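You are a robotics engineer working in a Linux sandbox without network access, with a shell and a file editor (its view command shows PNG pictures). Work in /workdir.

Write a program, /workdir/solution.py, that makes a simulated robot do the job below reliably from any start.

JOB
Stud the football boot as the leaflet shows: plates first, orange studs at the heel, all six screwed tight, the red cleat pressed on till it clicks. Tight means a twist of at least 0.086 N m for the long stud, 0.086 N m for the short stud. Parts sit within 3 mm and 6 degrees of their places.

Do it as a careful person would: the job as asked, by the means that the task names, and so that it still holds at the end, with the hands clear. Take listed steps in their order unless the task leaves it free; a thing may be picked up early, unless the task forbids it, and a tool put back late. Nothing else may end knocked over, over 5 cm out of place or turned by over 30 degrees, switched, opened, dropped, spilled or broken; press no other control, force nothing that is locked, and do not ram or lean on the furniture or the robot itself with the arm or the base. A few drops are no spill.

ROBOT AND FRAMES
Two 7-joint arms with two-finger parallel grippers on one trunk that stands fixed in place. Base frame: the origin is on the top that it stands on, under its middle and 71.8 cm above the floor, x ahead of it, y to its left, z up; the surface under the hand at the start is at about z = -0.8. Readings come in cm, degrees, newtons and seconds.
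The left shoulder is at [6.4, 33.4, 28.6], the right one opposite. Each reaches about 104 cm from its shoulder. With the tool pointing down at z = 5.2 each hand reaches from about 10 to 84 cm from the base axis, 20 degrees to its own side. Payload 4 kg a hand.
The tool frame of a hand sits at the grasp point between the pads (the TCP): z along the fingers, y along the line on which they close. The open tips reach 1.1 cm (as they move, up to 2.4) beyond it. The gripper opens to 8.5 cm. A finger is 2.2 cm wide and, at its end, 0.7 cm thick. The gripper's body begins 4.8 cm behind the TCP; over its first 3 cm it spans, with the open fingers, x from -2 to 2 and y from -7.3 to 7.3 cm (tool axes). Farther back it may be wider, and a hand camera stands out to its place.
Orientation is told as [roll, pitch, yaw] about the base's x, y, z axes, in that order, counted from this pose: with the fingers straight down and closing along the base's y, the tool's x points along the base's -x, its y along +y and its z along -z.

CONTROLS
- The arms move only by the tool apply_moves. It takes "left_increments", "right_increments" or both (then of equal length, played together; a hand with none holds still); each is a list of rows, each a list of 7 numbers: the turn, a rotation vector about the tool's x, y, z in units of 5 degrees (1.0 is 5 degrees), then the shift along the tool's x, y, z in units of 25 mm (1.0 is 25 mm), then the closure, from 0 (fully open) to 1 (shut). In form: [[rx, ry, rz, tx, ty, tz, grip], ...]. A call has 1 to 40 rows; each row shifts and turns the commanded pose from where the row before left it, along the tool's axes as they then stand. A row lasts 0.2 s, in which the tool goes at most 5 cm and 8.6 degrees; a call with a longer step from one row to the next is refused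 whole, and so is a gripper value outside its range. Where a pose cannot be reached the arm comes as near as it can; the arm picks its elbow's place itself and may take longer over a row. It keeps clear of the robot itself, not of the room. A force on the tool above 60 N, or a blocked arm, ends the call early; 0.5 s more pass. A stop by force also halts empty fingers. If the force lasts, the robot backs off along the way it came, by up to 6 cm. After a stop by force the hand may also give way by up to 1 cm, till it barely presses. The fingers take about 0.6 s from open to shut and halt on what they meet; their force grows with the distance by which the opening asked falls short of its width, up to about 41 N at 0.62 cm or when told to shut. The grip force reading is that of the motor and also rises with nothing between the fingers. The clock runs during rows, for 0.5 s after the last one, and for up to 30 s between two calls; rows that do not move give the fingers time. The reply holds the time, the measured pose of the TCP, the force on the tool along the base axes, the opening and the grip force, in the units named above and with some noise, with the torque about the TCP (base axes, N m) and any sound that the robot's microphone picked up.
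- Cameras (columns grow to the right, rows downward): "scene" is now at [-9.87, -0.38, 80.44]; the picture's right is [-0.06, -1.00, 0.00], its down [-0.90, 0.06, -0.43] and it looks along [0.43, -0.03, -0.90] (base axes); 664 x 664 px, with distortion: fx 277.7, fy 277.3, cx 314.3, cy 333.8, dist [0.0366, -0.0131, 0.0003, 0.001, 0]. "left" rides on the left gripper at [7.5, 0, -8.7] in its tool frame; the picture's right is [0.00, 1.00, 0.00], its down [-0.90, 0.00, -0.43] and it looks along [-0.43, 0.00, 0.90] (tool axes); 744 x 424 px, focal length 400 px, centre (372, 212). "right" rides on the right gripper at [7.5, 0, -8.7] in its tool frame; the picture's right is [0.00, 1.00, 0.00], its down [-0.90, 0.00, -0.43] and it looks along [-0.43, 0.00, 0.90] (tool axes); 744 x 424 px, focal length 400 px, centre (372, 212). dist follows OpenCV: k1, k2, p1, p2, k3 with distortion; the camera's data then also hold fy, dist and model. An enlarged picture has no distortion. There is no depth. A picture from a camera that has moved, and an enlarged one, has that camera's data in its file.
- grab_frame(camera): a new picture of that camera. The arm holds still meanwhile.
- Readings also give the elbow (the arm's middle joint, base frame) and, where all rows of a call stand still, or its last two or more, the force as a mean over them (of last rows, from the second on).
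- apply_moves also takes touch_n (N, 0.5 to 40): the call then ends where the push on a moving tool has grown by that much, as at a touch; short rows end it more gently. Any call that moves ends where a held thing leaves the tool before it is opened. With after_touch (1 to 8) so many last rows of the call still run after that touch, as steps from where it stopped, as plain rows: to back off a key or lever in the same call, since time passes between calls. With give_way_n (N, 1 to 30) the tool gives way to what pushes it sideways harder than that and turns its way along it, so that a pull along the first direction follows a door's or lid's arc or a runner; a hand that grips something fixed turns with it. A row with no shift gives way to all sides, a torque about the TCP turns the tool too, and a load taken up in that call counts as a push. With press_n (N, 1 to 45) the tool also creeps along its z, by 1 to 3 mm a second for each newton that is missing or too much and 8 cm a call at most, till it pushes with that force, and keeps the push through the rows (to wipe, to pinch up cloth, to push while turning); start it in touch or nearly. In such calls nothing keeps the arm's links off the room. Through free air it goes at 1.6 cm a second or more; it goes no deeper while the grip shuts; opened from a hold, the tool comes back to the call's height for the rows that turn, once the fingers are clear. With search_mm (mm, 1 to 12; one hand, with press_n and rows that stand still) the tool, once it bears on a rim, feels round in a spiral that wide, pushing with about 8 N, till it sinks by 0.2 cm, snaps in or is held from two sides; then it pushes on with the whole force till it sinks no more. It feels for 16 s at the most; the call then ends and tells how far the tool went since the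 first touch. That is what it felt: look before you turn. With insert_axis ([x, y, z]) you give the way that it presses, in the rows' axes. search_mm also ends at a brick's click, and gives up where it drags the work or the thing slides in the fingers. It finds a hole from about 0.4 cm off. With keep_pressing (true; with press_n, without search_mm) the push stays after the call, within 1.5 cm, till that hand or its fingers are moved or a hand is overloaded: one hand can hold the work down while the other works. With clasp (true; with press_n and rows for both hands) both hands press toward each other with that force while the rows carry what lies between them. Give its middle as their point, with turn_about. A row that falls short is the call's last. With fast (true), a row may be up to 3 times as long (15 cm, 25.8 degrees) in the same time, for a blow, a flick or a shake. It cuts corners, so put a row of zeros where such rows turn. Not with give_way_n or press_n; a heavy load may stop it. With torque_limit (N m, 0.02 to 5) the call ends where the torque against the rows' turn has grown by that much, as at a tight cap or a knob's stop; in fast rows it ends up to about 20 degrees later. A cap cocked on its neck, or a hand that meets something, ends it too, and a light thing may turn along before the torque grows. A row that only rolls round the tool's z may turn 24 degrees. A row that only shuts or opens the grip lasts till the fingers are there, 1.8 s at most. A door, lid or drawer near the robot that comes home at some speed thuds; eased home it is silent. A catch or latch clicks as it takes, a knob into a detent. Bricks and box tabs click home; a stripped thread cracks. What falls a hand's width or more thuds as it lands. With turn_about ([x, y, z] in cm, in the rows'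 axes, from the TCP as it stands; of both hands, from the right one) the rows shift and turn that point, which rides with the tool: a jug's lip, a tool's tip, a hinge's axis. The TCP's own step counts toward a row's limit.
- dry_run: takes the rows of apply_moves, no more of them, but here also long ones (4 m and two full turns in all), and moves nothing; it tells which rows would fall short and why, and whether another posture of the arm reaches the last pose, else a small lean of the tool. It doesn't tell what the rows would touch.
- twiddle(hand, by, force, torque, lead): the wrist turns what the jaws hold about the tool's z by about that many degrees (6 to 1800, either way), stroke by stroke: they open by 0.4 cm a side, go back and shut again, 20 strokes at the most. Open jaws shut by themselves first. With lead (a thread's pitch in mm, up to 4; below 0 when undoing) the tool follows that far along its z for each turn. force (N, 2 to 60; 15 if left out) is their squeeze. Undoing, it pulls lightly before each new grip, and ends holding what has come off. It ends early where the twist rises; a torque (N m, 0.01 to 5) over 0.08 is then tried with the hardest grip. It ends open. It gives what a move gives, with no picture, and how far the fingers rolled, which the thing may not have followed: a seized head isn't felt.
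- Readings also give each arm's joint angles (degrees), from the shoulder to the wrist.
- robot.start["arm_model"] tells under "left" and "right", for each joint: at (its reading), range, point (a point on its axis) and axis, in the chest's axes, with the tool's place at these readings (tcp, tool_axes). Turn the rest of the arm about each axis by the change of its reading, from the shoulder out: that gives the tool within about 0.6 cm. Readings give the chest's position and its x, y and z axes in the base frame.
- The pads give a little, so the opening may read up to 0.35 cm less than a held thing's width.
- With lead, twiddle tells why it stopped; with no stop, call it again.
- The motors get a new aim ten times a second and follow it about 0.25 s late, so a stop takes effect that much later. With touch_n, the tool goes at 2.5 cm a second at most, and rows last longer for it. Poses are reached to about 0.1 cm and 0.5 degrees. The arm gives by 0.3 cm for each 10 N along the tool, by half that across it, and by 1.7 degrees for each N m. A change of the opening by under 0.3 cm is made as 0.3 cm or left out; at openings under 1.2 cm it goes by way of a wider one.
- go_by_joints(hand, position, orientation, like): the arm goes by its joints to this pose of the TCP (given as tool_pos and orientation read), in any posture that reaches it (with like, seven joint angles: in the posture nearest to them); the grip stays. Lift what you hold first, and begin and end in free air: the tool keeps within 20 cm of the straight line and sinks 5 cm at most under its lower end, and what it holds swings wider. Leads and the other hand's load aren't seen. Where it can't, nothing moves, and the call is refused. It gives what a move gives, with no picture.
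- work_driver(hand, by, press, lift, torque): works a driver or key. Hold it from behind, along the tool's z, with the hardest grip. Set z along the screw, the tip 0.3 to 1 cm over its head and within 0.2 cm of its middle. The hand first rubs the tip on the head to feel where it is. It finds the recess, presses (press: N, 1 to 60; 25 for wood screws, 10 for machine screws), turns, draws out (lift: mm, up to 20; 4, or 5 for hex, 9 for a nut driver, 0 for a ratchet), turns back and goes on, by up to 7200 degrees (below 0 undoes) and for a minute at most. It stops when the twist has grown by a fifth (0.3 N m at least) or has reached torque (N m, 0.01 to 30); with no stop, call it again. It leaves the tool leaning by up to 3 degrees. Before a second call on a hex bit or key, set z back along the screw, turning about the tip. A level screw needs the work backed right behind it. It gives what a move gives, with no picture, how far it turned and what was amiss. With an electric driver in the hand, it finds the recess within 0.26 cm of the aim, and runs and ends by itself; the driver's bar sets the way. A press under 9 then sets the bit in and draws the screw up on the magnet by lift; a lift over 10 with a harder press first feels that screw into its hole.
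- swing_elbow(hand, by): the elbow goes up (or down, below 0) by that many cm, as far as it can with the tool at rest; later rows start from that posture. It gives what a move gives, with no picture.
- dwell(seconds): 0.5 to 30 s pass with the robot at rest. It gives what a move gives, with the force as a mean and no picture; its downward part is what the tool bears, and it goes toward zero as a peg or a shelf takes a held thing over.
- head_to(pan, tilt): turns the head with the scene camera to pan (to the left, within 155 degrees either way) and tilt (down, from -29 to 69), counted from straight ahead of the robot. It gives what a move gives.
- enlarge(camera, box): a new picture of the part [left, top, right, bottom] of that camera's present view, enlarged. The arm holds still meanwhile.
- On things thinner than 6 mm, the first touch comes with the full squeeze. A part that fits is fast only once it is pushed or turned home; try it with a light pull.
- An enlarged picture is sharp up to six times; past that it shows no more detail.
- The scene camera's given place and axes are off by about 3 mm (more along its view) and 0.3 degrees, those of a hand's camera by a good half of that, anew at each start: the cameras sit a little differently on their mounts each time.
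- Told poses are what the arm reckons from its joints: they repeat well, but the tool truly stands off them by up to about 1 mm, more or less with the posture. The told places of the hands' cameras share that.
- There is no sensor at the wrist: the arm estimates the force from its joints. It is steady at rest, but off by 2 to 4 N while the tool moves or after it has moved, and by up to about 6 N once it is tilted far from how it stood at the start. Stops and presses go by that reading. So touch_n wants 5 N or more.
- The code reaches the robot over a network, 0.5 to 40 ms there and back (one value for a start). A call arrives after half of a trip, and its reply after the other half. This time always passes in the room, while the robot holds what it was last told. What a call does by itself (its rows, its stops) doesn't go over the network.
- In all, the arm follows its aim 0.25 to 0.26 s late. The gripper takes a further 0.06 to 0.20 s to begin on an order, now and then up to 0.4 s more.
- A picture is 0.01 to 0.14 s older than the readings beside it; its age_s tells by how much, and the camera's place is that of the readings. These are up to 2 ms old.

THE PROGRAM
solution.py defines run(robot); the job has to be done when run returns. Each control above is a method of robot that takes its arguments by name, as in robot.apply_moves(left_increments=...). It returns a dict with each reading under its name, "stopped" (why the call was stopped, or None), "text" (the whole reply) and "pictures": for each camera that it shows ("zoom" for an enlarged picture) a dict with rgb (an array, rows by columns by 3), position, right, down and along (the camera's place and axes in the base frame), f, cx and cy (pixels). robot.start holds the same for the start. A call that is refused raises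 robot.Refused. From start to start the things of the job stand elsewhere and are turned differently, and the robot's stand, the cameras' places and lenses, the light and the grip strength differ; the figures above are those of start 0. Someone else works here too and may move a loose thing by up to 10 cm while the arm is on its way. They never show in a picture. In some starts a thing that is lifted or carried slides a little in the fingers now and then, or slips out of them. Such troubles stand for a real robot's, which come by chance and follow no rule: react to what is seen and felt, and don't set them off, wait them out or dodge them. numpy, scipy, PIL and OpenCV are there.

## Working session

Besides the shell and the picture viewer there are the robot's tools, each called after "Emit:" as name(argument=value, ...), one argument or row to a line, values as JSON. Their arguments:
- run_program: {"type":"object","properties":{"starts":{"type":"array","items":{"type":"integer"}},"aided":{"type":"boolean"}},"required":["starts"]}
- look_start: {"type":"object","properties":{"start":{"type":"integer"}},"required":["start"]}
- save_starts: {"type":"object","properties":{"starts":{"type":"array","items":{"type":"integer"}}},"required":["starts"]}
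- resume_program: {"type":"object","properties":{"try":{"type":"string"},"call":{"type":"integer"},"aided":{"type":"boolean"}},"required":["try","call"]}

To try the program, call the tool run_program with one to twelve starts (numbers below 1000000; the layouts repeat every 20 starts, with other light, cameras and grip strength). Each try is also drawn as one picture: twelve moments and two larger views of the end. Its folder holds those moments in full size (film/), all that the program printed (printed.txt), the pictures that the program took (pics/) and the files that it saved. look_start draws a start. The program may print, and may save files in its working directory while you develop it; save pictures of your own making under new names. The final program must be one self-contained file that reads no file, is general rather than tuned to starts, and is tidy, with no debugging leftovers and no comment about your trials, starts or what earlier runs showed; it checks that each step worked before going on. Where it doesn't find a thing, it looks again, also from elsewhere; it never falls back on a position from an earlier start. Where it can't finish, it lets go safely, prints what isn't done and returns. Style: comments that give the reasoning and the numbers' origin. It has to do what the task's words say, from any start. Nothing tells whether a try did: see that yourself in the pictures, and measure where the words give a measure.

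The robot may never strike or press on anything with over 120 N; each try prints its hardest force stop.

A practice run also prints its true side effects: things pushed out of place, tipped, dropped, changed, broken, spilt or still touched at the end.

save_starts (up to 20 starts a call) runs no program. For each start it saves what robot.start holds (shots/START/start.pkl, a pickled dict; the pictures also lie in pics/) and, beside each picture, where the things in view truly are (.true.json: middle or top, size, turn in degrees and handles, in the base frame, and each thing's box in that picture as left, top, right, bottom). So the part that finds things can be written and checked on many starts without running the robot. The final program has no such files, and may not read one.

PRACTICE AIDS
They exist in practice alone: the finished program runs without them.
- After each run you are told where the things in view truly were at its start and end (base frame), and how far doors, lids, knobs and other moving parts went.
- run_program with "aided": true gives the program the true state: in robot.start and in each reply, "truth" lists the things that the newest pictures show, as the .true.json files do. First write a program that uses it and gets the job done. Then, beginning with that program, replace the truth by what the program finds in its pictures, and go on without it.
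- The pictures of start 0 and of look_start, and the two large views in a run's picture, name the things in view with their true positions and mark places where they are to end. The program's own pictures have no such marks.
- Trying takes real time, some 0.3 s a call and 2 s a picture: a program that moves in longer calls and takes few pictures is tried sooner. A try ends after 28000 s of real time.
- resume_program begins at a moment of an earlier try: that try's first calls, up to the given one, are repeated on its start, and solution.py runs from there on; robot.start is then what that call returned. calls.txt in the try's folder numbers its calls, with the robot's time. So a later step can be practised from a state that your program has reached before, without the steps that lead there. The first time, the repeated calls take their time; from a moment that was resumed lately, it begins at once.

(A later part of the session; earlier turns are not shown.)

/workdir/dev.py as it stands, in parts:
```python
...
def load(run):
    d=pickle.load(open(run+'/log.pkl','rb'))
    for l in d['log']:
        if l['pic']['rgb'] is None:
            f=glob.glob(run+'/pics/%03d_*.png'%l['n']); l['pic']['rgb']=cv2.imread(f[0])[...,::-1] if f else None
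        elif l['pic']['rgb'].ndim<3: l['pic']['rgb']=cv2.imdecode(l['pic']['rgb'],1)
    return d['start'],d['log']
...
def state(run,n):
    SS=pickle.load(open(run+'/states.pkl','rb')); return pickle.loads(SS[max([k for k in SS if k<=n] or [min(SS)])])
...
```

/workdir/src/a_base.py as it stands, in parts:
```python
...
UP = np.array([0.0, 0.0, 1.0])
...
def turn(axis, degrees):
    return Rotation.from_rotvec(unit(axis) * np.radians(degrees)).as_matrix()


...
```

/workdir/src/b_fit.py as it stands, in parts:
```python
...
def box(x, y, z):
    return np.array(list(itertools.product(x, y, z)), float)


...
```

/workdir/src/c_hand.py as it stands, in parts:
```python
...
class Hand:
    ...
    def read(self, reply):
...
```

```bash
cd /workdir && cat src/b_fit.py src/h_spanner.py x4.py dev.py
```

```text
# ---------------------------------------------------------------- shapes

def planes_of(solid):
    return np.unique(ConvexHull(solid).equations.round(4), axis=0)


def distance(solids, points):
    """How far at least each point is from the solids, given by their planes; below 0 inside."""
    return np.min([(planes[:, :3] @ points.T + planes[:, 3:]).max(0) for planes in solids], axis=0)


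class Shape:
    """A thing made of convex solids, with the edges that a camera sees on it.

    holes lists (middle, radius, outward z sign) of round holes in its flat faces. Their rims
    count threefold: they are what has to meet the posts, and tell top from bottom.
    """

    def __init__(self, solids, holes=(), spacing=0.12):
        self.solids = [np.asarray(s, float) for s in solids]
        self.corners = np.vstack(self.solids)
        self.planes, rows = [planes_of(solid) for solid in self.solids], []
        for solid in self.solids:
            hull = ConvexHull(solid)
            for i, (triangle, others) in enumerate(zip(hull.simplices, hull.neighbors)):
                for k, j in enumerate(others):
                    n, m = hull.equations[i, :3], hull.equations[j, :3]
                    if j > i and n @ m < 0.9999:
                        a, b = solid[np.delete(triangle, k)]
                        length = np.linalg.norm(b - a)
                        count = int(length / spacing) + 1
                        rows += [[*(a + (b - a) * (s + 0.5) / count), *unit(b - a), *n, *m,
                                  length / count] for s in range(count)]
        for middle, radius, sign in holes:
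            rows += [[*(middle + radius * level(a)), *level(a + 90), *(sign * UP), 0, 0, 0,
                      3 * radius * np.radians(15)] for a in range(0, 360, 15)]
        rows = np.array(rows)
        # Where two solids meet flush, the seam between them does not show.
        at, n, m = rows[:, 0:3], 0.03 * rows[:, 6:9], 0.03 * rows[:, 9:12]
        one, other, both = (distance(self.planes, at + probe) < -0.005 for probe in (n - m, m - n, n + m))
        rows = rows[~((one | other) & ~both & m.any(1))]
        self.points, self.tangents = rows[:, 0:3], rows[:, 3:6]
        self.sides, self.lengths = (rows[:, 6:9], rows[:, 9:12]), rows[:, 12]
        self.sharp = (self.sides[0] * self.sides[1]).sum(1) < np.cos(np.radians(30))

    def hides(self, points, eye):
        """Which of the points lie inside or behind the shape, seen from the eye."""
        hidden = np.zeros(len(points), bool)
        for planes in self.planes:
            height = points @ planes[:, :3].T + planes[:, 3] + 0.015
            rate = (eye - points) @ planes[:, :3].T + 1e-12
            enters = np.where(rate < 0, -height / rate, 0).max(1).clip(0)
            leaves = np.where(rate > 0, -height / rate, 1).min(1)
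            hidden |= enters < leaves
        return hidden

    def edges(self, eye):
        """Indices of the outline and crease points seen from the eye."""
        first, second = (((eye - self.points) * n).sum(1) > 0 for n in self.sides)
        seen = np.flatnonzero((first != second) | (self.sharp & first))
        return seen[~self.hides(self.points[seen], eye)]


def box(x, y, z):
    return np.array(list(itertools.product(x, y, z)), float)


def surface_points(solid, spacing):
    """The corners of a solid, and points about spacing apart on its faces."""
    points = []
    for triangle in solid[ConvexHull(solid).simplices]:
        n = int(2 * np.linalg.norm(triangle - np.roll(triangle, 1, 0), axis=1).max() / spacing) + 1
        points += [np.array([i, j, n - i - j]) @ triangle / n for i in range(n + 1) for j in range(n + 1 - i)]
    points = np.array(points)
    return np.vstack([solid, points[np.unique(points // spacing, axis=0, return_index=True)[1]]])


def lathe(profile, sides=24):
    """Corners of a turned solid from its (radius, height) pairs."""
    return np.array([r * level(a * 360 / sides) + h * UP for r, h in profile for a in range(sides)])


# ---------------------------------------------------------------- pictures

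class View:
    """A picture with its camera.

    mount corrects the told pose (cm and degrees in the camera's axes); white is the colour
    in which this camera shows a white thing.
    """

    def __init__(self, picture, mount=np.zeros(6), white=np.ones(3)):
        self.rgb, self.white = np.ascontiguousarray(picture["rgb"]), white
        self.f = picture["f"]
        self.centre = np.array([picture["cx"], picture["cy"]]) - 0.5
        u, _, vt = np.linalg.svd(np.c_[picture["right"], picture["down"], picture["along"]])
        self.told = u @ vt, np.array(picture["position"], float)
        self.R, self.eye = self.corrected(mount)
        self.smooth = cv2.GaussianBlur(self.rgb.astype(np.float32), (0, 0), 0.9)
        self.free = np.ones(self.rgb.shape[:2], np.uint8)

    def corrected(self, mount):
        R, eye = self.told
        return R @ turn_by(mount[3:]), eye + R @ mount[:3]

    def pixels(self, local):
        return self.f * local[..., :2] / np.maximum(local[..., 2:], 0.1) + self.centre

    def project(self, points):
        return self.pixels((np.asarray(points) - self.eye) @ self.R)

    def ray(self, pixel):
        flat = (np.asarray(pixel, float) - self.centre) / self.f
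        return unit(flat @ self.R[:, :2].T + self.R[:, 2])

    def on_level(self, pixel, z):
        ray = self.ray(pixel)
        return self.eye + ray * (z - self.eye[2]) / ray[..., 2:]

    def scale(self, point):
        """Pixels per cm at that point."""
        return self.f / max((point - self.eye) @ self.R[:, 2], 0.1)

    def sample(self, image, pixels):
        # OpenCV takes maps of at most 32767 rows, so the pixels are laid out 256 to a row.
        count = pixels.size // 2
        rows = np.resize(pixels.astype(np.float32), (count // 256 + 1, 256, 2))
        out = cv2.remap(image, rows, None, cv2.INTER_LINEAR, borderMode=cv2.BORDER_REPLICATE)
        return out.reshape(-1, *image.shape[2:])[:count].reshape(pixels.shape[:-1] + image.shape[2:])

    def shows(self, pixels, border=3):
        rows, columns = self.free.shape
        inside = ((pixels > border) & (pixels < [columns - border, rows - border])).all(-1)
        return inside & (self.sample(self.free, pixels) > 0)

    def paint(self, image, solids, value=1, rim=0):
        """Fill the solids' outlines, widened by rim pixels."""
        for solid in solids:
            outline = cv2.convexHull(np.round(self.project(solid) * 8).astype(np.int32))
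            cv2.fillConvexPoly(image, outline, value, shift=3)
            if rim >= 1:
                cv2.polylines(image, [outline], True, value, int(2 * rim), shift=3)
        return image

    def coloured(self, colour):
        """Mask of the free pixels that pass colour(log red/green, log green/blue, grey level)."""
        red, green, blue = np.log(self.smooth * (self.white.mean() / self.white) + 8).transpose(2, 0, 1)
        return colour(red - green, green - blue, self.smooth.mean(2)) * self.free


def match_edges(view, shape, R, t, reach):
    """Look across each edge of the shape (posed in the camera's axes) for a step in colour.

    Gives the model points, the edges' normals, the pixels found, and for each point the
    length of edge that it stands for and how clear its step is (0 to 1).
    """
    seen = shape.edges(-R.T @ t)
    here = view.pixels(shape.points[seen] @ R.T + t)
    shown = view.shows(here)
    seen, here = seen[shown], here[shown]
    if len(seen) == 0:
        return None
    points, scale = shape.points[seen], view.f / t[2]
    along = (view.pixels((points + 0.01 * shape.tangents[seen]) @ R.T + t) - here) * 100 + 1e-9
    length = shape.lengths[seen] * np.linalg.norm(along, axis=1) / scale
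    along = unit(along)
    normal = along[:, ::-1] * [1, -1]
    span = max(reach * scale, 2.0)
    offsets = np.arange(-round(span * 2) - 2, round(span * 2) + 3) / 2
    line = here[:, None] + normal[:, None] * offsets[:, None]
    colours = sum(view.sample(view.smooth, line + along[:, None] * s) for s in (-1.2, 0, 1.2)) / 3
    # Dividing by the root of the brightness lets edges in shade count like lit ones.
    step = np.linalg.norm(colours[:, 2:] - colours[:, :-2], axis=2)
    step *= np.sqrt(120 / (colours[:, 1:-1].mean(2) + 20))
    before, middle, after = step[:, :-2], step[:, 1:-1], step[:, 2:]
    peaks = (middle >= before) & (middle > after)
    worth = peaks * np.sqrt(middle) * np.exp(-0.7 * (offsets[2:-2] / span) ** 2)
    pick = np.arange(len(seen)), worth.argmax(1)
    a, b, c = before[pick], middle[pick], after[pick]
    shift = offsets[2:-2][pick[1]] + np.clip(0.25 * (a - c) / (a - 2 * b + c - 1e-6), -0.5, 0.5)
    clear = np.clip((b - 2.0) / 6.0, 0, 1) * peaks[pick]
    return points, normal, here + normal * shift[:, None], length, clear


FIXED = 1e-4    # the spread of a number that a fit is to leave alone


def fit_edges(sights, x0, spread, reaches):
    """Adjust the numbers x till the shapes' edges lie on the pictures' edges.

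    sights lists (view, shape, locate), where locate(x, view) gives the shape's axes and
    origin in that camera's axes. spread tells how far each number may be off x0, reaches
    how far (cm) to look for an edge in each round. Gives x and, for each sight, the share
    of its edges that the picture bears out (nan if none are in the picture).
    """
    x0, spread = np.array(x0, float), np.array(spread, float)
    x = x0.copy()
    for reach in reaches:
        found = [match_edges(view, shape, *locate(x, view), reach) for view, shape, locate in sights]
        used = [(sight, match) for sight, match in zip(sights, found) if match is not None]
        if not used:
            return x, np.full(len(sights), np.nan)

        def misses(x):
            out = []
            for (view, _, locate), (points, normal, pixels, _, _) in used:
                R, t = locate(x, view)
                local = points @ R.T + t
                out.append(((view.pixels(local) - pixels) * normal).sum(1) * local[:, 2] / view.f)
            return out

        # An edge is found to 0.3 mm or a pixel, anew on each stretch three times that long.
        errors = [max(0.03, locate(x, view)[1][2] / view.f) for (view, _, locate), _ in used]
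        trust = np.concatenate([match[3] * match[4] / (3 * error ** 3)
                                for (_, match), error in zip(used, errors)])
        miss = np.concatenate(misses(x))
        J = np.array([(np.concatenate(misses(x + d)) - miss) * 100 for d in np.diag(spread) / 100]).T
        step = np.zeros(len(x))
        for _ in range(5):
            weight = trust / (1 + ((miss + J @ step) / (reach / 3)) ** 2)
            step = -np.linalg.solve(J.T @ (J * weight[:, None]) + np.eye(len(x)),
                                    J.T @ (weight * miss) + (x - x0) / spread)
        x = x + step * spread
    left = iter(misses(x))
    shares = [np.nan if match is None else
              np.average(match[4] * (np.abs(next(left)) < 0.6 * reaches[-1]), weights=match[3] + 1e-9)
              for match in found]
    return x, np.array(shares)


def upright(x, view):
    """For fit_edges: a thing that stands at x[:3], turned to the heading x[3]."""
    return view.R.T @ turn(UP, x[3]), view.R.T @ (x[:3] - view.eye)


def grid(near, span, step):
    """Level places around a point, span cm either way (or span[0] along x, span[1] along y)."""
    x, y = (np.arange(-half, half + step / 2, step) for half in np.broadcast_to(span, 2))
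    return near[:3] + np.stack(np.meshgrid(x, y, [0]), -1).reshape(-1, 3)


def search_edges(view, shape, places, headings, step):
    """Try an upright shape at all the places, which lie step cm apart, and at each heading.

    Gives the place and heading where most of its edges have a parallel edge in the picture.
    """
    near = places.mean(0)
    gx, gy = (cv2.Sobel(view.smooth, cv2.CV_32F, *order, scale=1 / 8) for order in ((1, 0), (0, 1)))
    field = np.dstack([(gx * gx - gy * gy).sum(2), (2 * gx * gy).sum(2), (gx * gx + gy * gy).sum(2)])
    # A slope of 2.5 grey levels a pixel stands out from grain; steeper ones count no more.
    field = field[..., :2] / (field[..., 2:] + 3 * 2.5 ** 2) * view.free[..., None]
    field = cv2.GaussianBlur(field, (0, 0), 0.6 * step * view.scale(near))
    field[[0, -1]] = field[:, [0, -1]] = 0
    local = ((places - view.eye) @ view.R).astype(np.float32)
    best, best_worth = None, -np.inf
    for heading in headings:
        R, t = upright(np.r_[near, heading], view)
        seen = shape.edges(-R.T @ t)
        shown = view.shows(view.pixels(shape.points[seen] @ R.T + t))
        if shown.any() and np.ptp(places, axis=0).max() < 5:
            seen = seen[shown]
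        run = np.cumsum(shape.lengths[seen])
        seen = seen[np.searchsorted(run, np.linspace(0, run[-1], 90, endpoint=False))]
        points = shape.points[seen] @ R.T
        along = view.pixels(points + t + 0.01 * shape.tangents[seen] @ R.T) - view.pixels(points + t)
        twice = 2 * np.arctan2(along[:, 1], along[:, 0])
        found = view.sample(field, view.pixels(local[:, None] + points.astype(np.float32)))
        worth = -found.reshape(len(places), -1) @ np.c_[np.cos(twice), np.sin(twice)].ravel()
        if worth.max() > best_worth:
            best, best_worth = np.r_[places[worth.argmax()], heading], worth.max()
    return best


def locate_upright(view, shape, places, headings, step):
    """Search as above, then fit. Gives place and heading, and the share of edges borne out."""
    x = search_edges(view, shape, places, headings, step)
    x, shares = fit_edges([(view, shape, upright)], x, [1, 1, FIXED, 4], np.array([1.5, 1, 0.7, 0.6]) * step)
    return x, np.nan_to_num(shares[0])


def meeting_point(views, pixels):
    """The point nearest to the rays through one pixel of each view."""
    across = [np.eye(3) - np.outer(ray, ray) for ray in map(View.ray, views, pixels)]
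    return np.linalg.solve(sum(across), sum(a @ view.eye for a, view in zip(across, views)))


# ---------------------------------------------------------------- screwing

class Spanner:
    """A hand at work on a stud that stands on its post.

    While the collar stands higher than the plate's rib, the wrist makes long strokes above the
    rib; after that, short ones beside it. The torque reading is too coarse to tell 0.086 N m,
    so the jaws serve as a slipping clutch. Squeezing with 19 N they are forced apart by the
    collar's corners at 0.15 N m, with 41 N at 0.37; so at 26 N that takes about 0.2 N m, well
    over what is asked and well under what the thread bears. It shows in their opening, unless
    the boot, which stands loose, walks under that twist instead.
    """

    LOOSE = 2.35        # the collar measures 1.8 cm over its corners
    SQUEEZE = 26.0
    FORCED = 0.065      # the opening reads in steps of up to 0.05 cm; from flats to corners it grows by 0.14
    WALKED = 0.3        # the arm gives this far to 20 N, more than it takes to slide the boot
    ASIDE = 0.3         # beside the rib, the pads' middle stays this far outside the post

    def __init__(self, hand, scene, site):
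        self.hand, self.site = hand, site
        _, self.width, (_, self.collar) = site.kind.grips[0]
        self.post = scene.on_boot(site.at)
        outward = self.post - scene.on_boot(site.at * [1, 0, 1])
        self.beside = hand.easy_yaw(self.post, heading_of(outward))
        self.outward = np.sign(level(self.beside) @ outward)
        self.middle = self.yaw = hand.easy_yaw(self.post)
        self.tips, self.aside, self.shut = 3.0, 0.0, self.width - 0.45
        # How far the open fingers can swing before a pad's corner comes within 0.2 cm of the rib.
        corner = np.array([1.1 - self.ASIDE, self.LOOSE / 2 + 0.7])
        share = (site.plate.half - 0.4 - 0.2) / np.linalg.norm(corner)
        self.swing = 67.5 if share > 1 else np.degrees(np.arcsin(share) - np.arctan2(*corner))

    def pose(self, yaw, tips):
        return self.post + self.aside * self.outward * level(yaw) + (tips + TIP) * UP, down(yaw)

    def roll(self, by, lead=0.0):
        """Turn about the post; rows that do not shift may turn faster."""
        count = int(abs(by) / (7.9 if self.aside else 11.3)) + 1
        poses = [(*self.pose(self.yaw + angle, self.tips + lead * angle / 360), self.hand.opening)
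                 for angle in by * np.r_[np.arange(1, count + 1) / count, 1]]
        self.yaw, self.tips = self.yaw + by, self.tips + lead * by / 360
        if self.hand.play(poses):
            raise Trouble(f"turning the {self.site.name} was stopped")

    def shift(self, tips, aside):
        self.tips, self.aside = tips, aside
        self.hand.move(*self.pose(self.yaw, tips), step=0.4)

    def set_jaws(self, opening):
        self.hand.move(*self.pose(self.yaw, self.tips), opening=opening)

    def take_hold(self):
        """Go back with open jaws and grip anew. Gives the degrees that this stroke may turn."""
        hand, to_go = self.hand, self.site.to_go
        over_rib = RIB_HEIGHT - PLATE_THICKNESS + 0.06 + min(to_go, 0.05)
        # With less than 0.28 cm of the collar between them, the tips slip off.
        if to_go + self.collar - over_rib > 0.28:
            self.shift(over_rib, 0.0)
            middle, swing = self.middle, 135
        else:
            if not self.aside:
                self.roll(self.beside - self.yaw)
            self.shift(to_go + 0.2, self.ASIDE)
            middle, swing = self.beside, self.swing
        self.roll(middle + swing - self.yaw)
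        hand.trim()
        self.set_jaws(self.shut)
        if not hand.holds(self.width):
            raise Trouble(f"the {self.site.name} is not between the fingers")
        return 2 * swing

    def is_forced(self, gaps, forced):
        return gaps[-1] - min(gaps) > forced and gaps[-1] > self.width

    def drift(self):
        """How far the stud holds the hand off its aim."""
        return at_height(self.hand.p - self.hand.aim_p, 0)

    def stroke(self, forced):
        """One stroke, which ends early if the opening grows by `forced` or the boot begins to walk.

        Gives the openings read, and whether the boot walked.
        """
        hand, site = self.hand, self.site
        span = self.take_hold()
        # From two thirds of a turn before the seat on, read the opening every 11 degrees.
        near = forced < self.FORCED or (site.to_go / PITCH - 2 / 3) * 360 < span
        steps, gaps, walked = round(span / 11.3) if near else 1, [hand.gap], False
        while len(gaps) <= steps and not self.is_forced(gaps, forced) and not walked:
            site.turned += span / steps
            self.roll(-span / steps, PITCH * (site.to_go > 0))
            gaps.append(hand.gap)
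            walked = np.linalg.norm(self.drift()) > self.WALKED
        note("stroke", round(site.turned), gaps, hand.squeeze, hand.p - self.pose(self.yaw, self.tips)[0], hand.force, hand.robot.near(self.post + UP))  #DEV
        if np.linalg.norm(self.drift()) > self.WALKED / 2:
            self.post = self.post + 0.7 * self.drift()
        # The squeeze grows by 41 N over 0.62 cm.
        self.shut -= 0.5 * (self.SQUEEZE - hand.squeeze) * 0.62 / 41
        self.set_jaws(self.LOOSE)
        return gaps, walked

    def tighten(self):
        site, whole = self.site, 360 * THREAD / PITCH
        forced, walks = self.FORCED, 0
        try:
            while site.turned < 1.6 * whole:
                gaps, walked = self.stroke(forced)
                # The seat comes within 100 degrees of the thread's length.
                walks += walked and site.turned > whole - 100
                if self.is_forced(gaps, forced) or walked and walks > 1 and site.turned > whole + 100:
                    return
                # Jaws that slid from the corners onto the flats begin the next stroke already a little parted.
                forced = self.FORCED / 2 if np.ptp(gaps) > self.FORCED else self.FORCED
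            raise Trouble(f"the {site.name} turns without getting tight")
        finally:
            self.hand.set_jaws(self.LOOSE)
            self.hand.rise(3)
DROPPED=set(); ARM=[False]; RNG=[None]
_line_up=Job.line_up
def line_up(J,site,held):
    if RNG[0] is None: RNG[0]=np.random.default_rng(int(abs(J.scene.boot[0])*1000))
    if site not in DROPPED: DROPPED.add(site); ARM[0]=True
    return _line_up(J,site,held)
Job.line_up=line_up
_play=Hand.play
def play(h,poses,**o):
    if NOW[1]>3300: raise RuntimeError('time')
    if ARM[0] and np.linalg.norm((poses[-1][0]-poses[0][0])[:2])>3:
        ARM[0]=False; k=int(RNG[0].integers(0,max(min(6,len(poses)-4),1))); note('DROP',k,len(poses),poses[k][0])
        s=_play(h,[(p,R,op if i<k else h.gap+0.4) for i,(p,R,op) in enumerate(poses[:k+7])]); h.set_jaws(0.0)
        return 'the held thing left the tool'
    return _play(h,poses,**o)
Hand.play=play
Spanner.tighten=lambda s:None
_cs=Job.check_seat
Job.check_seat=lambda J,h,s: None if s.plate else _cs(J,h,s)
_cf=Job.confirm
Job.confirm=lambda J,h,s: None if s.fast else _cf(J,h,s)
import pickle,glob,sys,time
for f in sorted(glob.glob('/workdir/src/[a-w]_*.py')): exec(compile(open(f).read(),f,'exec'))
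np.set_printoptions(precision=3,suppress=True,linewidth=200)
def overlay(view,shape,R,t,size=220,half=None,cam=None):
    Rc,eye=cam or (view.R,view.eye)
    Rl,tl=Rc.T@R,Rc.T@(t-eye)
    P=view.pixels(shape.points[shape.edges(-Rl.T@tl)]@Rl.T+tl)
    c=(P.min(0)+P.max(0))/2; h=half or (P.max(0)-P.min(0)).max()*0.7
    s=size/2/h
    M=np.array([[s,0,size/2-s*c[0]],[0,s,size/2-s*c[1]]])
    im=cv2.warpAffine(view.rgb,M,(size,size),flags=cv2.INTER_CUBIC)
    for p in P: cv2.circle(im,tuple(np.round(M@[*p,1]).astype(int).tolist()),0,(0,255,255),-1)
    return im
def sheet(ims,cols,name='pics/a.png'):
    ims=list(ims)+[ims[0]*0]*(-len(ims)%cols)
    cv2.imwrite(name,np.vstack([np.hstack(ims[i:i+cols]) for i in range(0,len(ims),cols)])[...,::-1])
def load(run):
    d=pickle.load(open(run+'/log.pkl','rb'))
    for l in d['log']:
        if l['pic']['rgb'] is None:
            f=glob.glob(run+'/pics/%03d_*.png'%l['n']); l['pic']['rgb']=cv2.imread(f[0])[...,::-1] if f else None
        elif l['pic']['rgb'].ndim<3: l['pic']['rgb']=cv2.imdecode(l['pic']['rgb'],1)
    return d['start'],d['log']
def note(*a): print(*[round(float(x),3) if isinstance(x,(float,np.floating)) else str(x).replace('np.float64','') for x in a])
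TAG=['']
SH=[SOLE,LEAFLET,STUD_BOARD,PLATE_BOARD]
def state(run,n):
    SS=pickle.load(open(run+'/states.pkl','rb')); return pickle.loads(SS[max([k for k in SS if k<=n] or [min(SS)])])
def mk(l,S=None):
    c=l['cam']
    if c=='scene': return View(l['pic'],S['scene']['mount'],S['scene']['white'])
    h=S and S['hands'][c=='left']
    view=View(l['pic'],h['mount'],h['white']) if S else View(l['pic']); r=l['read']
    p=np.array(r[c+'_tool_pos']); R=Rotation.from_euler('xyz',r[c+'_orientation'],True).as_matrix()@FINGERS_DOWN; gap=r[c+'_finger_gap']
    view.paint(view.free,placed(finger_solids(gap),R,p-1.3*(gap/8.5)**3*R[:,2]),0,0.1*view.scale(p)); view.tool=p,R; return view
def scene_of(S):
    sc=Scene(None); vars(sc).update(S['scene']); sc.places={SH[k]:v for k,v in S['places'].items()}
    for s,v in zip(sc.sites,S['sites']): vars(s).update(v)
    return sc
import re
KS={k.name[:5]:k for k in (GREEN,BLUE,BLACK,CLEAT,LONG,SHORT)}
class Dummy:
    Refused=KeyError
    def __init__(s,st): s.start=st
_L={}
def case(run,n):
    """scene, hands, part, views of the measurement that ended at call n"""
    run='runs/'+run
    if run not in _L: _L[run]=load(run)
    st,L=_L[run]; S=state(run,n); sc=scene_of(S)
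    N=[l for l in open(run+'/notes.txt') if ' loose ' in l and int(l.split()[0])<=n][-1]
    sc.loose=[(KS[a[0]],np.array(a[1:])) for a in eval(N[N.index('['):])]
    M=[l for l in L if l['n']<=n and l['tag'].startswith('measure')][-2:]; kind=KS[M[0]['tag'][8:13]]
    V=[mk(l,S) for l in M]; sc.views=[mk(l,S) for l in L if l['n']<=n and l['cam']=='scene'][-2:]
    spot=min([s for k,s in sc.loose if k is kind],key=lambda s:np.linalg.norm(s-meeting_point(V,[np.array([372,212.])]*2)))
    part=(measure_plate if isinstance(kind,Plate) else measure_round)(V,kind,spot)
    hands=[Hand(Dummy(st),h) for h in('right','left')]
    for h,v in zip(hands,S['hands']): vars(h).update(v)
    return sc,hands,part,V,spot
```

```bash
cd /workdir && cat sub.py t40.py t42.py t43.py src/x_log.py; ls runs | tail -30; ls shots | head -30
```

```text
def sub(f,a,b):
    import glob
    f=glob.glob('/workdir/src/'+f+'_*.py')[0] if len(f)==1 else f
    s=open(f).read(); assert s.count(a)==1,(f,a,s.count(a)); open(f,'w').write(s.replace(a,b))
def cut(f,a,z,b):
    """replace from a up to (not including) z"""
    import glob
    f=glob.glob('/workdir/src/'+f+'_*.py')[0]
    s=open(f).read(); i=s.index(a); j=s.index(z,i+1) if z else len(s); open(f,'w').write(s[:i]+b+s[j:])
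exec(open('dev.py').read())
note=lambda *a:None
import cProfile,pstats
def bench(k,cases,seed):
    run='runs/028_start%d'%k
    st=pickle.load(open('shots/%d/start.pkl'%(k%20),'rb'))
    N=[l for l in open(run+'/notes.txt') if ' loose ' in l][3]; n=int(N.split()[0])
    S=state(run,n); sc=scene_of(S); sc.loose=[(KS[a[0]],np.array(a[1:])) for a in eval(N[N.index('['):])]
    J=Job(Dummy(st)); J.scene=sc; rng=np.random.default_rng(seed+k); ob=sc.obstacles()
    for kind,tilt in cases:
        site=[s for s in sc.sites if s.kind is kind][0]
        home=sc.places[PLATE_BOARD if isinstance(kind,Plate) else STUD_BOARD][:3]
        while 1:
            at=home+np.r_[rng.normal(0,6 if isinstance(kind,Plate) else 9,2),0]
            z=sc.table+(0.8 if distance(ob.floors,at_height(at,sc.table+0.4)[None])[0]<0 else 0)
            part=Part(kind,turn(UP,rng.uniform(0,360))@turn([1,0,0],tilt),at).lying_at(at_height(at,z))
            P=np.vstack(part.solids)
            if distance(ob.things,P).min()>0 and distance(ob.floors,P).min()>-0.02: break
        if ONLY and Planner(sc,J.hands,lambda *a:0).best_grasp(part,all_choices(kind)): continue
        out=[]; t0=time.time(); at=part.middle; first=part
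        for _ in range(5):
            pl=Planner(sc,J.hands,functools.partial(J.liking,site,ob)); g=pl.plan(part) or pl.plan(part.as_lump())
            if g is None: out.append('NONE'); FAIL.append((k,kind.name,first.R,first.t)); break
            h=g.hold; out.append('%s%d/%d>%d%s(%.1f)'%(g.hand.name[0],h.lean,h.set_lean,h.rest,'!'*len(pl.dead_ends),ob.room(g.p,g.R,g.opening,WAY_DOWN)[1]) if not h.direct else g.hand.name[0]+'D')
            if h.direct: break
            if isinstance(g.part.kind,Lump):
                p,R=g.release; M=R@g.R.T; part=part.moved(M,p-M@g.p); part=part.shifted(-h.drop*UP); out[-1]='L'+out[-1]; continue
            p,R=g.release; held=Part(kind,R@h.R.T,p-R@h.R.T@h.t)
            part=Part(kind,R@leaning(h.set_lean).T@leaning(h.lean-h.rest)@h.R.T,p).lying_at(at_height(held.middle,held.bottom-h.drop))
        print(k,kind.name[:5],tilt,np.round(at-home,0)[:2],'d%.1f'%distance(ob.large,at[None])[0],*out,'%ds'%(time.time()-t0),flush=True)
FAIL=[]; import os; ONLY=os.environ.get('ONLY')
if __name__=='__main__':
    seed=int(sys.argv[1]); cases=eval(sys.argv[2])
    for k in map(int,sys.argv[3:]): bench(k,cases,seed)
exec(open('dev.py').read())
NM={'green':'green stud','blue ':'blue stud','black':'black stud','red c':'centre','long ':'long','short':'short'}
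OUT=[]
for k in (219,211,214,118,205,201,202,207):
    run='runs/030_start%d'%k; L=pickle.load(open(run+'/log.pkl','rb'))['log']; N=open(run+'/notes.txt').read().split('\n')
    row=[]
    for i,l in enumerate(N):
        if ' DROP ' in l:
            n=int(l.split()[0]); kind=[x for x in N[i:] if 'slipped' in x][0].split('TROUBLE the ')[1][:5]
            S=state(run,n); b=S['places'][0]
            before=[x for x in L if x['n']<n and x['cam']=='scene'][-3]['truth']; after=[x for x in L if x['n']>n and x['cam']=='scene'][:3]+[x for x in L if x['n']>n and x['cam']!='scene'][:2]
            new=[t for a in after for t in a['truth'] or [] if t['name'].startswith(NM[kind]) and all(np.linalg.norm(np.array(t['centre'])-u['centre'])>0.5 for u in before)]
            if not new: row.append(kind[:3]+' ?'); continue
            t=min(new,key=lambda t:t['centre'][2]); c=(t['centre']-b[:3])@turn(UP,b[3])+[0,0,14.93]
            row.append('%s(%.0f,%.0f,%.1f t%d)'%(kind[:3],*c,t['tilt']))
    print(k,*row)
exec(open('dev.py').read())
NM={'green':'green stud','blue ':'blue stud','black':'black stud','red c':'centre','long ':'long','short':'short'}
good={};bad=[]
for run in sorted(glob.glob('runs/030_*')+glob.glob('runs/028_*')):
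    L=pickle.load(open(run+'/log.pkl','rb'))['log']
    for line in open(run+'/notes.txt'):
        m=re.match(r'(\d+) \S+ (\w+ (?:plate|stud|cleat)) \[(.*?)\] (\S+) (\S+) (\S+)',line)
        if m:
            n=int(m[1]); c=np.array(m[3].split(),float); tilt,sh,co=map(float,m.groups()[3:])
            T=[t for l in L if n-8<=l['n']<=n for t in l['truth'] or [] if t['name'].startswith(NM[m[2][:5]])]
            t=min(T,key=lambda t:np.linalg.norm(t['centre']-c),default=None)
            d=np.linalg.norm(t['centre']-c) if t else 99
            if d<0.7 and abs(t['tilt']-tilt)<12: good.setdefault(m[2][:5],[]).append((sh,co))
            elif sh>0.2 and co>0.3: bad.append((run[5:].replace('_start',':'),n,m[2][:5],np.round(c[:2]).tolist(),round(d,1),round(tilt),t and t['tilt'],sh,co))
for k,v in good.items(): print(k,len(v),np.percentile(v,[0,5,50],axis=0).T.round(2).tolist())
seen=set()
for b in bad:
    key=b[0],b[2],str(b[3]),b[5]//20
    if key not in seen: print(*b)
    seen.add(key)


import pickle, time, traceback
np.set_printoptions(precision=2,suppress=True,linewidth=250)
LOG=[]; TAG=['']; NOTES=[]; CALLS=[]; NOW=[0,0]
def note(*a):
    NOTES.append('%d %.0fs '%tuple(NOW)+' '.join(str(round(float(x),2)) if isinstance(x,(float,np.floating)) else ' '.join(str(x).replace('np.float64','').replace('array','').split()) for x in a))
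class Spy:
    """Records pictures with poses for offline work."""
    def __init__(s,robot): s._r=robot; s.start=robot.start; s.Refused=robot.Refused; s.last=robot.start; s.truth=robot.start.get('truth'); s.n=0
    def near(s,p):
        if not s.truth: return ''
        t=min(s.truth,key=lambda t:np.linalg.norm(t['centre']-p)); return '%s %s y%s t%s'%(t['name'][:5],t['centre'],t.get('yaw'),t.get('tilt'))
    def __getattr__(s,name):
        f=getattr(s._r,name)
        def g(**kw):
            try: r=f(**kw)
            except s.Refused as e:
                note('REFUSED',name,e); raise
            s.n+=1
            if r.get('truth'): s.truth=r['truth']
            if name in('grab_frame','enlarge'):
                pic=dict(list(r['pictures'].values())[0]); pic['rgb']=cv2.imencode('.png',np.asarray(pic['rgb']))[1]
                LOG.append(dict(tag=TAG[0],n=s.n,cam=kw['camera'],pic=pic,truth=r.get('truth'),read={k:v for k,v in s.last.items() if k.startswith(('left','right','clock'))}))
                CALLS.append('%d %s %s %s'%(s.n,name,kw['camera'],TAG[0]))
            else:
                s.last=r; h=kw.get('hand') or ('left' if 'left_increments' in kw else 'right')
                extra=[l[:330] for l in r['text'].split('\n') if not l.startswith(('left_','right_','chest','head','clock')) and 'joints allow' not in l]
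                extra=['touch' if "as much as was asked" in l else l for l in extra if 'stops so far' not in l]
                CALLS.append(' '.join(map(str,[s.n,r['clock'],name[:5],h[0],len(kw.get(h+'_increments',[])),{k:v for k,v in kw.items() if k.endswith(('_n','_mm'))} or '',r[h+'_tool_pos'],r[h+'_orientation'],'F',r[h+'_force'],'T',r[h+'_wrist_torque'][2],'g',r[h+'_finger_gap'],r[h+'_gripper_force'],'q',np.round(r[h+'_joint angles']).astype(int).tolist(),s.near(np.array(r[h+'_tool_pos'])-[0,0,2]),extra or ''])).replace(', ',','))
                if [e for e in extra if e!='touch']: NOW[0]=s.n; note('TEXT',extra)
            NOW[:]=s.n,s.last['clock']
            return r
        return g
_run=run
STATES={}; STATE=None
SH=[SOLE,LEAFLET,STUD_BOARD,PLATE_BOARD]
def save_state(J):
    sc=J.scene
    STATES[J.robot.n]=pickle.dumps(dict(n=J.robot.n,hands=[{k:getattr(h,k) for k in('mount','white','aim_p','aim_R','opening','sole')} for h in J.hands],
      scene={k:getattr(sc,k) for k in('table','mount','white')},places={SH.index(k):v for k,v in sc.places.items()},
      sites=[{k:getattr(s,k) for k in('filled','fast','done','turned','tries')} for s in sc.sites]))
_prep=Job.prepare
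def prep(J):
    if not STATE: return _prep(J)
    import base64
    d=pickle.loads(base64.b64decode(STATE)); J.robot.n=d['n']
    for h,v in zip(J.hands,d['hands']): vars(h).update(v)
    for h,v in zip(J.scene.sites,d['sites']): vars(h).update(v)
    vars(J.scene).update(d['scene']); J.scene.places={SH[k]:v for k,v in d['places'].items()}
Job.prepare=prep
def saving(f):
    def g(J,*a):
        save_state(J); note('STATE',f.__name__); return f(J,*a)
    return g
Job.fit=saving(Job.fit); Job.is_on=saving(Job.is_on)
def run(robot):
    robot=Spy(robot); t0=time.time()
    try: _run(robot)
    except Exception: print('\n'.join(l for l in traceback.format_exc().split('\n') if '^^' not in l)[-450:])
    st={k:v for k,v in robot.start.items() if k!='pictures'}
    pickle.dump(dict(start=st,log=LOG),open('log.pkl','wb'))
    pickle.dump(STATES,open('states.pkl','wb'))
    open('notes.txt','w').write('\n'.join(NOTES)+'\n'); open('trace.txt','w').write('\n'.join(CALLS)+'\n')
    print('clock',robot.last['clock'],'real',round(time.time()-t0),'cpu',round(time.process_time()))
019_start19
019_start3
019_start5
020_start18
021_start18
022_start18
023_start0
024_start0
025_start0
026_start3
027_start3
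028_start0
028_start102
028_start104
028_start105
028_start106
028_start108
028_start111
028_start112
028_start118
028_start119
029_start119
030_start118
030_start201
030_start202
030_start205
030_start207
030_start211
030_start214
030_start219
0
1
10
1019
11
12
13
14
15
16
17
18
19
2
20
21
24
3
31
34
38
39
4
5
54
58
59
6
7
79
```

```bash
cd /workdir && cat > t44.py <<'E'
import json,glob,numpy as np
rows={}
for k in range(20):
    T=json.load(open(glob.glob('shots/%d/pics/*scene*.true.json'%k)[0]))
    T=T if isinstance(T,list) else T.get('things') or list(T.values())[0]
    if k==0:
        for t in T: print({a:b for a,b in t.items() if a in('name','centre','size','yaw','top')})
    for t in T:
        rows.setdefault(t['name'],[]).append(list(t.get('centre') or t['top'])+[t.get('yaw',0)])
for n,v in rows.items():
    v=np.array(v); print(n,len(v),v.min(0).round(0),v.max(0).round(0))
E
python t44.py
```

```text
{'name': 'football boot', 'centre': [24.5, 0.4, 7.2], 'size': [25.4, 12.0, 16.2], 'yaw': -93.0}
{'name': 'black stud plate', 'centre': [27.9, 19.7, 1.7], 'size': [2.6, 5.9, 1.1], 'yaw': -85.0}
{'name': 'blue stud plate', 'centre': [32.1, 28.2, 1.7], 'size': [2.6, 7.4, 1.1], 'yaw': -85.0}
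{'name': 'green stud plate', 'centre': [22.2, 27.3, 1.7], 'size': [2.6, 6.2, 1.1], 'yaw': -85.0}
{'name': 'long stud', 'centre': [31.8, -38.3, 0.2], 'size': [1.8, 1.8, 2.0], 'yaw': -147.0}
{'name': 'long stud', 'centre': [39.3, -16.7, 1.0], 'size': [1.8, 1.8, 2.0], 'yaw': 30.0}
{'name': 'short stud', 'centre': [29.4, -23.5, 0.7], 'size': [1.8, 1.8, 1.5], 'yaw': 149.0}
{'name': 'short stud', 'centre': [38.2, -29.5, 0.7], 'size': [1.8, 1.8, 1.5], 'yaw': -85.0}
{'name': 'short stud', 'centre': [25.2, -18.6, 0.7], 'size': [1.8, 1.8, 1.5], 'yaw': -85.0}
{'name': 'short stud', 'centre': [33.1, -22.3, 0.7], 'size': [1.8, 1.8, 1.5], 'yaw': -43.0}
{'name': 'centre cleat', 'centre': [38.9, -25.7, 0.8], 'size': [2.2, 2.2, 1.6], 'yaw': 40.0}
{'name': 'football boot leaflet', 'centre': [55.2, -23.8, 12.4], 'size': [42.0, 19.3, 26.5], 'yaw': -85.0}
{'name': 'sticker', 'centre': [37.0, 4.0, -0.8], 'size': [4.8, 2.5, 0.0], 'yaw': -75.0}
football boot 20 [  20.   -4.    7. -103.] [ 30.   8.   8. -83.]
black stud plate 20 [ 23.  14.   2. -97.] [ 34.  27.   2. -79.]
blue stud plate 20 [ 28.  23.   2. -97.] [ 40.  35.   2. -79.]
green stud plate 20 [ 18.  22.   2. -97.] [ 30.  35.   2. -79.]
long stud 40 [  19.  -45.    0. -159.] [ 43. -10.   2. 171.]
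short stud 80 [  20.  -38.    0. -177.] [ 39. -10.   2. 174.]
centre cleat 20 [  33.  -32.    1. -170.] [ 41. -16.   2. 178.]
football boot leaflet 20 [ 47. -32.  12. -99.] [ 56. -15.  13. -82.]
sticker 16 [ 34.  -1.  -1. -87.] [ 40.  12.   0. -74.]
right insole 11 [57. 11.  0.  3.] [67. 24.  1. 13.]
left insole 9 [56. 12. -0.  5.] [67. 25.  0. 15.]
insole ball 5 [66. 13. -0.  0.] [68. 23.  0.  0.]
boot stud board 12 [ 27. -29.  -0. -97.] [ 33. -17.   0. -83.]
stud plate board 8 [ 25.  18.   0. -94.] [ 34.  31.   1. -85.]
yellow toothbrush 5 [51. 21.  0. -6.] [58. 30.  1. 12.]
lamp head 1 [74. 39. 34.  0.] [74. 39. 34.  0.]
```

View /workdir/start0/pics/000_scene.png

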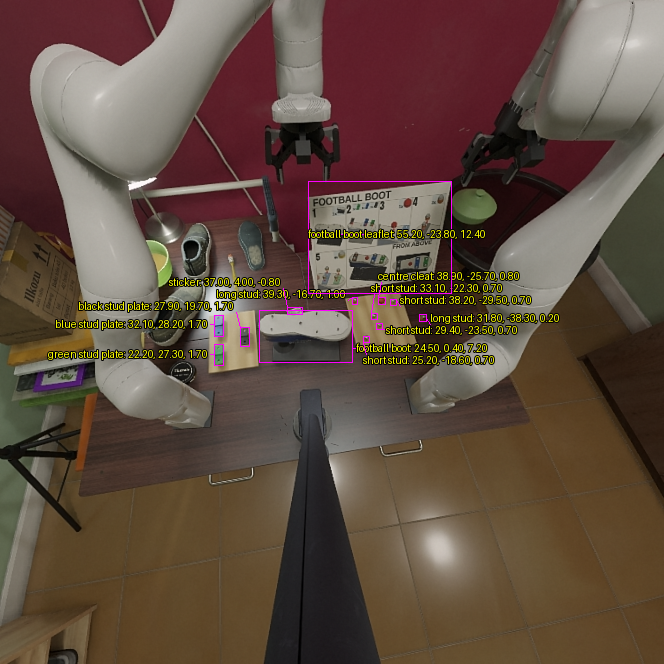

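```bash
cd /workdir && cat > t45.py <<'E'
exec(open('dev.py').read())
rows={}
for run in sorted(glob.glob('runs/030_*')+glob.glob('runs/028_*')):
    L=pickle.load(open(run+'/log.pkl','rb'))['log']; S=state(run,0); b=S['places'][0]; pb=S['places'][3]; lf=S['places'][1]
    seen={}
    for l in L:
        for t in l['truth'] or []: seen.setdefault(t['name'],t)
    for n,t in seen.items():
        if 'stud' in n and 'board' not in n or 'cleat' in n: continue
        s=np.array(t['size'])/2; P=box([-s[0],s[0]],[-s[1],s[1]],[-s[2],s[2]])@turn(UP,t.get('yaw',0)).T+t['centre']
        rows.setdefault(n,[]).append(np.r_[P[:,0].min()-b[0],P[:,0].max()-b[0],P[:,1].min()-b[1],P[:,1].min()-pb[1],P[:,2].min(),P[:,2].max(),P[:,0].min()-lf[0]])
for n,v in rows.items(): v=np.array(v); print(n,len(v),v.min(0).round(0),v.max(0).round(0))
E
python t45.py
```

```text
Traceback (most recent call last):
  File "/workdir/t45.py", line 10, in <module>
    s=np.array(t['size'])/2; P=box([-s[0],s[0]],[-s[1],s[1]],[-s[2],s[2]])@turn(UP,t.get('yaw',0)).T+t['centre']
               ~^^^^^^^^
KeyError: 'size'
```

```bash
cd /workdir && sed -i "s/or 'cleat' in n: continue/or 'cleat' in n or 'size' not in t: continue/" t45.py && python t45.py
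```

```text
Traceback (most recent call last):
  File "/workdir/t45.py", line 4, in <module>
    L=pickle.load(open(run+'/log.pkl','rb'))['log']; S=state(run,0); b=S['places'][0]; pb=S['places'][3]; lf=S['places'][1]
                                                       ~~~~~^^^^^^^
  File "<string>", line 28, in state
ValueError: min() iterable argument is empty
```

```bash
cd /workdir && sed -i "s/^    L=pickle/    if run.endswith('028_start118'): continue\n    L=pickle/" t45.py && python t45.py
```

```text
football boot 17 [ -9.   6. -15. -37.  -1.  15. -28.] [ -6.   8. -14. -35.   0.  16. -20.]
nail brush 17 [  5.  10.  48.  27.  -1.   2. -14.] [19. 24. 52. 31.  0.  3.  5.]
wash bowl 15 [16. 35. 35. 14. -1.  8. -2.] [29. 47. 43. 22. -0.  9. 16.]
sticker 17 [  8.  11.  -2. -24.  -1.  -1. -11.] [ 11.  14.   1. -21.   0.   0.  -3.]
boot stud board 17 [-11.  10. -37. -58.  -1.  -0. -25.] [ -4.  18. -35. -56.   0.   1. -23.]
stud plate board 17 [-11.  11.  12.  -9.  -1.   1. -30.] [ -4.  18.  14.  -8.   0.   2. -16.]
football boot leaflet 17 [ 10.  33. -51. -72.  -1.  26.  -4.] [ 19.  42. -42. -64.  -0.  26.  -0.]
black tin lid 17 [-15.  -5.  32.  10.   0.   1. -34.] [ -5.   5.  36.  15.   1.   2. -18.]
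black polish tin 17 [-15.  -5.  32.  10.  -1.   1. -34.] [ -5.   5.  36.  15.  -0.   2. -18.]
right trainer 17 [ -3.  24.  25.   3.  -1.   9. -22.] [ 7. 33. 31. 10.  0. 10. -6.]
yellow toothbrush 17 [16. 34. 16. -6. -1.  1. -2.] [25. 43. 26.  4. -0.  1. 12.]
bar of soap 13 [-12.  -5.  49.  26.  -0.   3. -27.] [ -3.   3.  51.  30.   1.   4. -15.]
soap dish 10 [-14.  -3.  47.  24.  -1.   1. -29.] [ -4.   5.  49.  28.   0.   2. -17.]
right insole 16 [ 27.  41.   5. -16.  -1.  -0.   8.] [32. 44. 13. -9.  0.  1. 19.]
left insole 15 [ 28.  41.   6. -16.  -1.  -1.   8.] [ 31.  44.  12. -10.   0.   0.  18.]
dish lid 2 [  35.   53.  -90. -112.   -1.    5.   21.] [  42.   59.  -85. -107.   -0.    6.   25.]
left trainer 7 [24. 51. 25.  3. -1. 10.  5.] [29. 56. 31.  9. -0. 10. 15.]
desk lamp 3 [38. 59. 39. 18. -1. 39. 19.] [47. 63. 43. 21.  1. 41. 30.]
```

```bash
cd /workdir && for k in 219 214 201 205 207 202 211 118; do echo == $k; grep -E "force on|blocked|N\b.*stop|above 60" runs/030_start$k/trace.txt | cut -c1-130 | head -8; done; python - <<'E'
import pickle,glob
for run in sorted(glob.glob('/workdir/runs/030_*')):
    L=pickle.load(open(run+'/log.pkl','rb'))['log']; seen={}
    for l in L:
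        for t in l['truth'] or []:
            if 'lamp' in t['name'] or 'pump' in t['name'] or t['name']=='football boot': seen.setdefault(t['name'],t)
    print(run[-3:],[(n,t['centre'],t.get('size'),t.get('yaw')) for n,t in seen.items()])
E
```

```text
== 219
== 214
== 201
== 205
305 577.3 apply l 10  [42.71,40.96,10.9] [0.4,0.2,165.2] F [-1.2,0.3,1.8] T -0.06 g 3.76 1.6 q [-10,25,4,116,-3,38,31] right [42.5
488 934.4 apply l 10  [42.78,40.2,10.3] [-9.3,1.8,-120.6] F [0.1,-0.1,3.9] T 0.04 g 1.84 0.0 q [9,30,21,112,-4,46,-47] right [41.9
== 207
== 202
== 211
43 106.9 apply l 40 {'touch_n': 5} [26.61,12.05,16.23] [0.0,0.1,172.5] F [-0.5,-1.2,3.3] T -0.09 g 1.28 0.5 q [44,11,-1,126,0,44,-
== 118
118 [('football boot', [26.3, 7.1, 7.3], [25.4, 12.0, 16.2], -90.0), ('lamp head', [69.4, 47.2, 33.6], None, None), ('lamp switch', [74.6, 49.2, 40.9], None, None)]
201 [('football boot', [23.5, 3.2, 8.0], [25.4, 12.0, 16.2], -85.0), ('lamp head', [62.1, 48.9, 34.3], None, None), ('lamp switch', [67.0, 51.5, 41.6], None, None), ('desk lamp', [72.1, 58.2, 20.8], [15.1, 15.1, 39.8], -58.0)]
202 [('football boot', [27.5, 6.1, 8.1], [25.4, 12.0, 16.2], -103.0), ('lamp head', [74.8, 42.7, 34.3], None, None), ('lamp switch', [80.1, 44.3, 41.7], None, None)]
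205 [('football boot', [24.2, -0.2, 8.0], [25.4, 12.0, 16.2], -100.0), ('lamp head', [69.2, 38.4, 34.3], None, None), ('lamp switch', [74.4, 40.2, 41.6], None, None)]
207 [('football boot', [30.0, 2.0, 7.8], [25.4, 12.0, 16.2], -91.0), ('lamp head', [71.8, 43.1, 34.1], None, None), ('lamp switch', [76.9, 45.1, 41.4], None, None)]
211 [('football boot', [26.0, 7.2, 7.1], [25.4, 12.0, 16.2], -97.0), ('lamp head', [69.2, 48.4, 33.4], None, None), ('lamp switch', [74.3, 50.4, 40.7], None, None)]
214 [('football boot', [28.2, 5.2, 7.4], [25.4, 12.0, 16.2], -91.0), ('lamp head', [69.8, 48.2, 33.7], None, None), ('lamp switch', [74.8, 50.5, 41.0], None, None), ('desk lamp', [83.2, 55.4, 19.3], [15.1, 15.1, 39.8], -90.0)]
219 [('football boot', [25.3, 6.0, 7.8], [25.4, 12.0, 16.2], -88.0), ('lamp head', [68.0, 49.0, 34.1], None, None), ('lamp switch', [73.0, 51.1, 41.4], None, None), ('desk lamp', [80.4, 54.7, 19.7], [15.1, 15.1, 39.8], -86.0)]
```

```bash
cd /workdir && for k in 219 214 201 205; do echo == $k; grep -E "TEXT" runs/030_start$k/notes.txt | grep -v -E "left the tool|out of reach|row's line" | cut -c1-150 | head -8; done; grep -E " apply l " runs/030_start201/trace.txt | awk '{print $1,$6,$7}' | grep -E "\[5[0-9]\.|\[6[0-9]\." | head
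```

```text
== 219
79 160s TEXT ['heard: thud']
157 295s TEXT ['heard: thud']
282 519s TEXT ['heard: thud']
391 714s TEXT ['heard: thud']
452 806s TEXT ['heard: snap']
515 914s TEXT ['heard: thud']
680 1201s TEXT ['heard: thud']
753 1309s TEXT ['heard: thud']
== 214
78 162s TEXT ['heard: thud']
134 267s TEXT ['heard: thud']
211 397s TEXT ['heard: thud']
354 721s TEXT ['heard: thud']
405 801s TEXT ['heard: snap']
440 863s TEXT ['heard: thud']
511 976s TEXT ['heard: thud']
582 1091s TEXT ['heard: thud']
== 201
76 151s TEXT ['heard: thud']
153 274s TEXT ['heard: thud']
245 436s TEXT ['heard: thud']
400 700s TEXT ['heard: thud']
451 773s TEXT ['heard: snap']
630 1125s TEXT ['heard: thud']
731 1283s TEXT ['heard: thud']
833 1444s TEXT ['heard: thud']
== 205
76 153s TEXT ['heard: thud']
131 251s TEXT ['heard: thud']
230 428s TEXT ['heard: thud']
305 575s TEXT ['stopped in row 10 (left hand): the force on the tool passed its limit at 60 N (the readings are from after the stop); the commanded po
488 932s TEXT ['stopped in row 10 (left hand): the force on the tool passed its limit at 60 N (the readings are from after the stop); the commanded po
525 997s TEXT ['heard: thud']
605 1131s TEXT ['heard: snap']
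640 1190s TEXT ['heard: thud']
606 [51.57,8.48,53.63] [3.2,9.8,172.1]
607 [51.56,8.4,53.62] [3.1,9.8,172.0]
886 [52.71,19.62,32.94] [0.0,-0.1,139.8]
887 [52.69,19.59,32.95] [0.0,-0.1,139.8]
889 [52.67,35.2,32.97] [0.1,0.1,-139.9]
891 [52.69,35.22,38.07] [0.1,0.2,-140.0]
896 [58.38,21.59,32.92] [0.0,-0.2,140.0]
898 [58.36,37.25,33.01] [0.1,-0.1,-139.9]
900 [64.64,23.84,32.89] [-0.1,-0.2,139.9]
902 [64.57,39.27,33.09] [0.3,-0.1,-139.7]
```

```bash
cd /workdir && for k in 219 214 201 205; do echo == $k; grep -E "TEXT" runs/030_start$k/notes.txt | grep -v -E "left the tool|out of reach|row's line|heard" | cut -c1-130 | head -8;  for n in $(grep -E "TEXT" runs/030_start$k/notes.txt | grep -v -E "left the tool|out of reach|row's line|heard" | cut -d' ' -f1 | head -5); do grep "^$n " runs/030_start$k/trace.txt | cut -c1-70; done; done
```

```text
== 219
== 214
== 201
== 205
305 575s TEXT ['stopped in row 10 (left hand): the force on the tool passed its limit at 60 N (the readings are from after the sto
488 932s TEXT ['stopped in row 10 (left hand): the force on the tool passed its limit at 60 N (the readings are from after the sto
305 577.3 apply l 10  [42.71,40.96,10.9] [0.4,0.2,165.2] F [-1.2,0.3,1
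488 934.4 apply l 10  [42.78,40.2,10.3] [-9.3,1.8,-120.6] F [0.1,-0.1,
```

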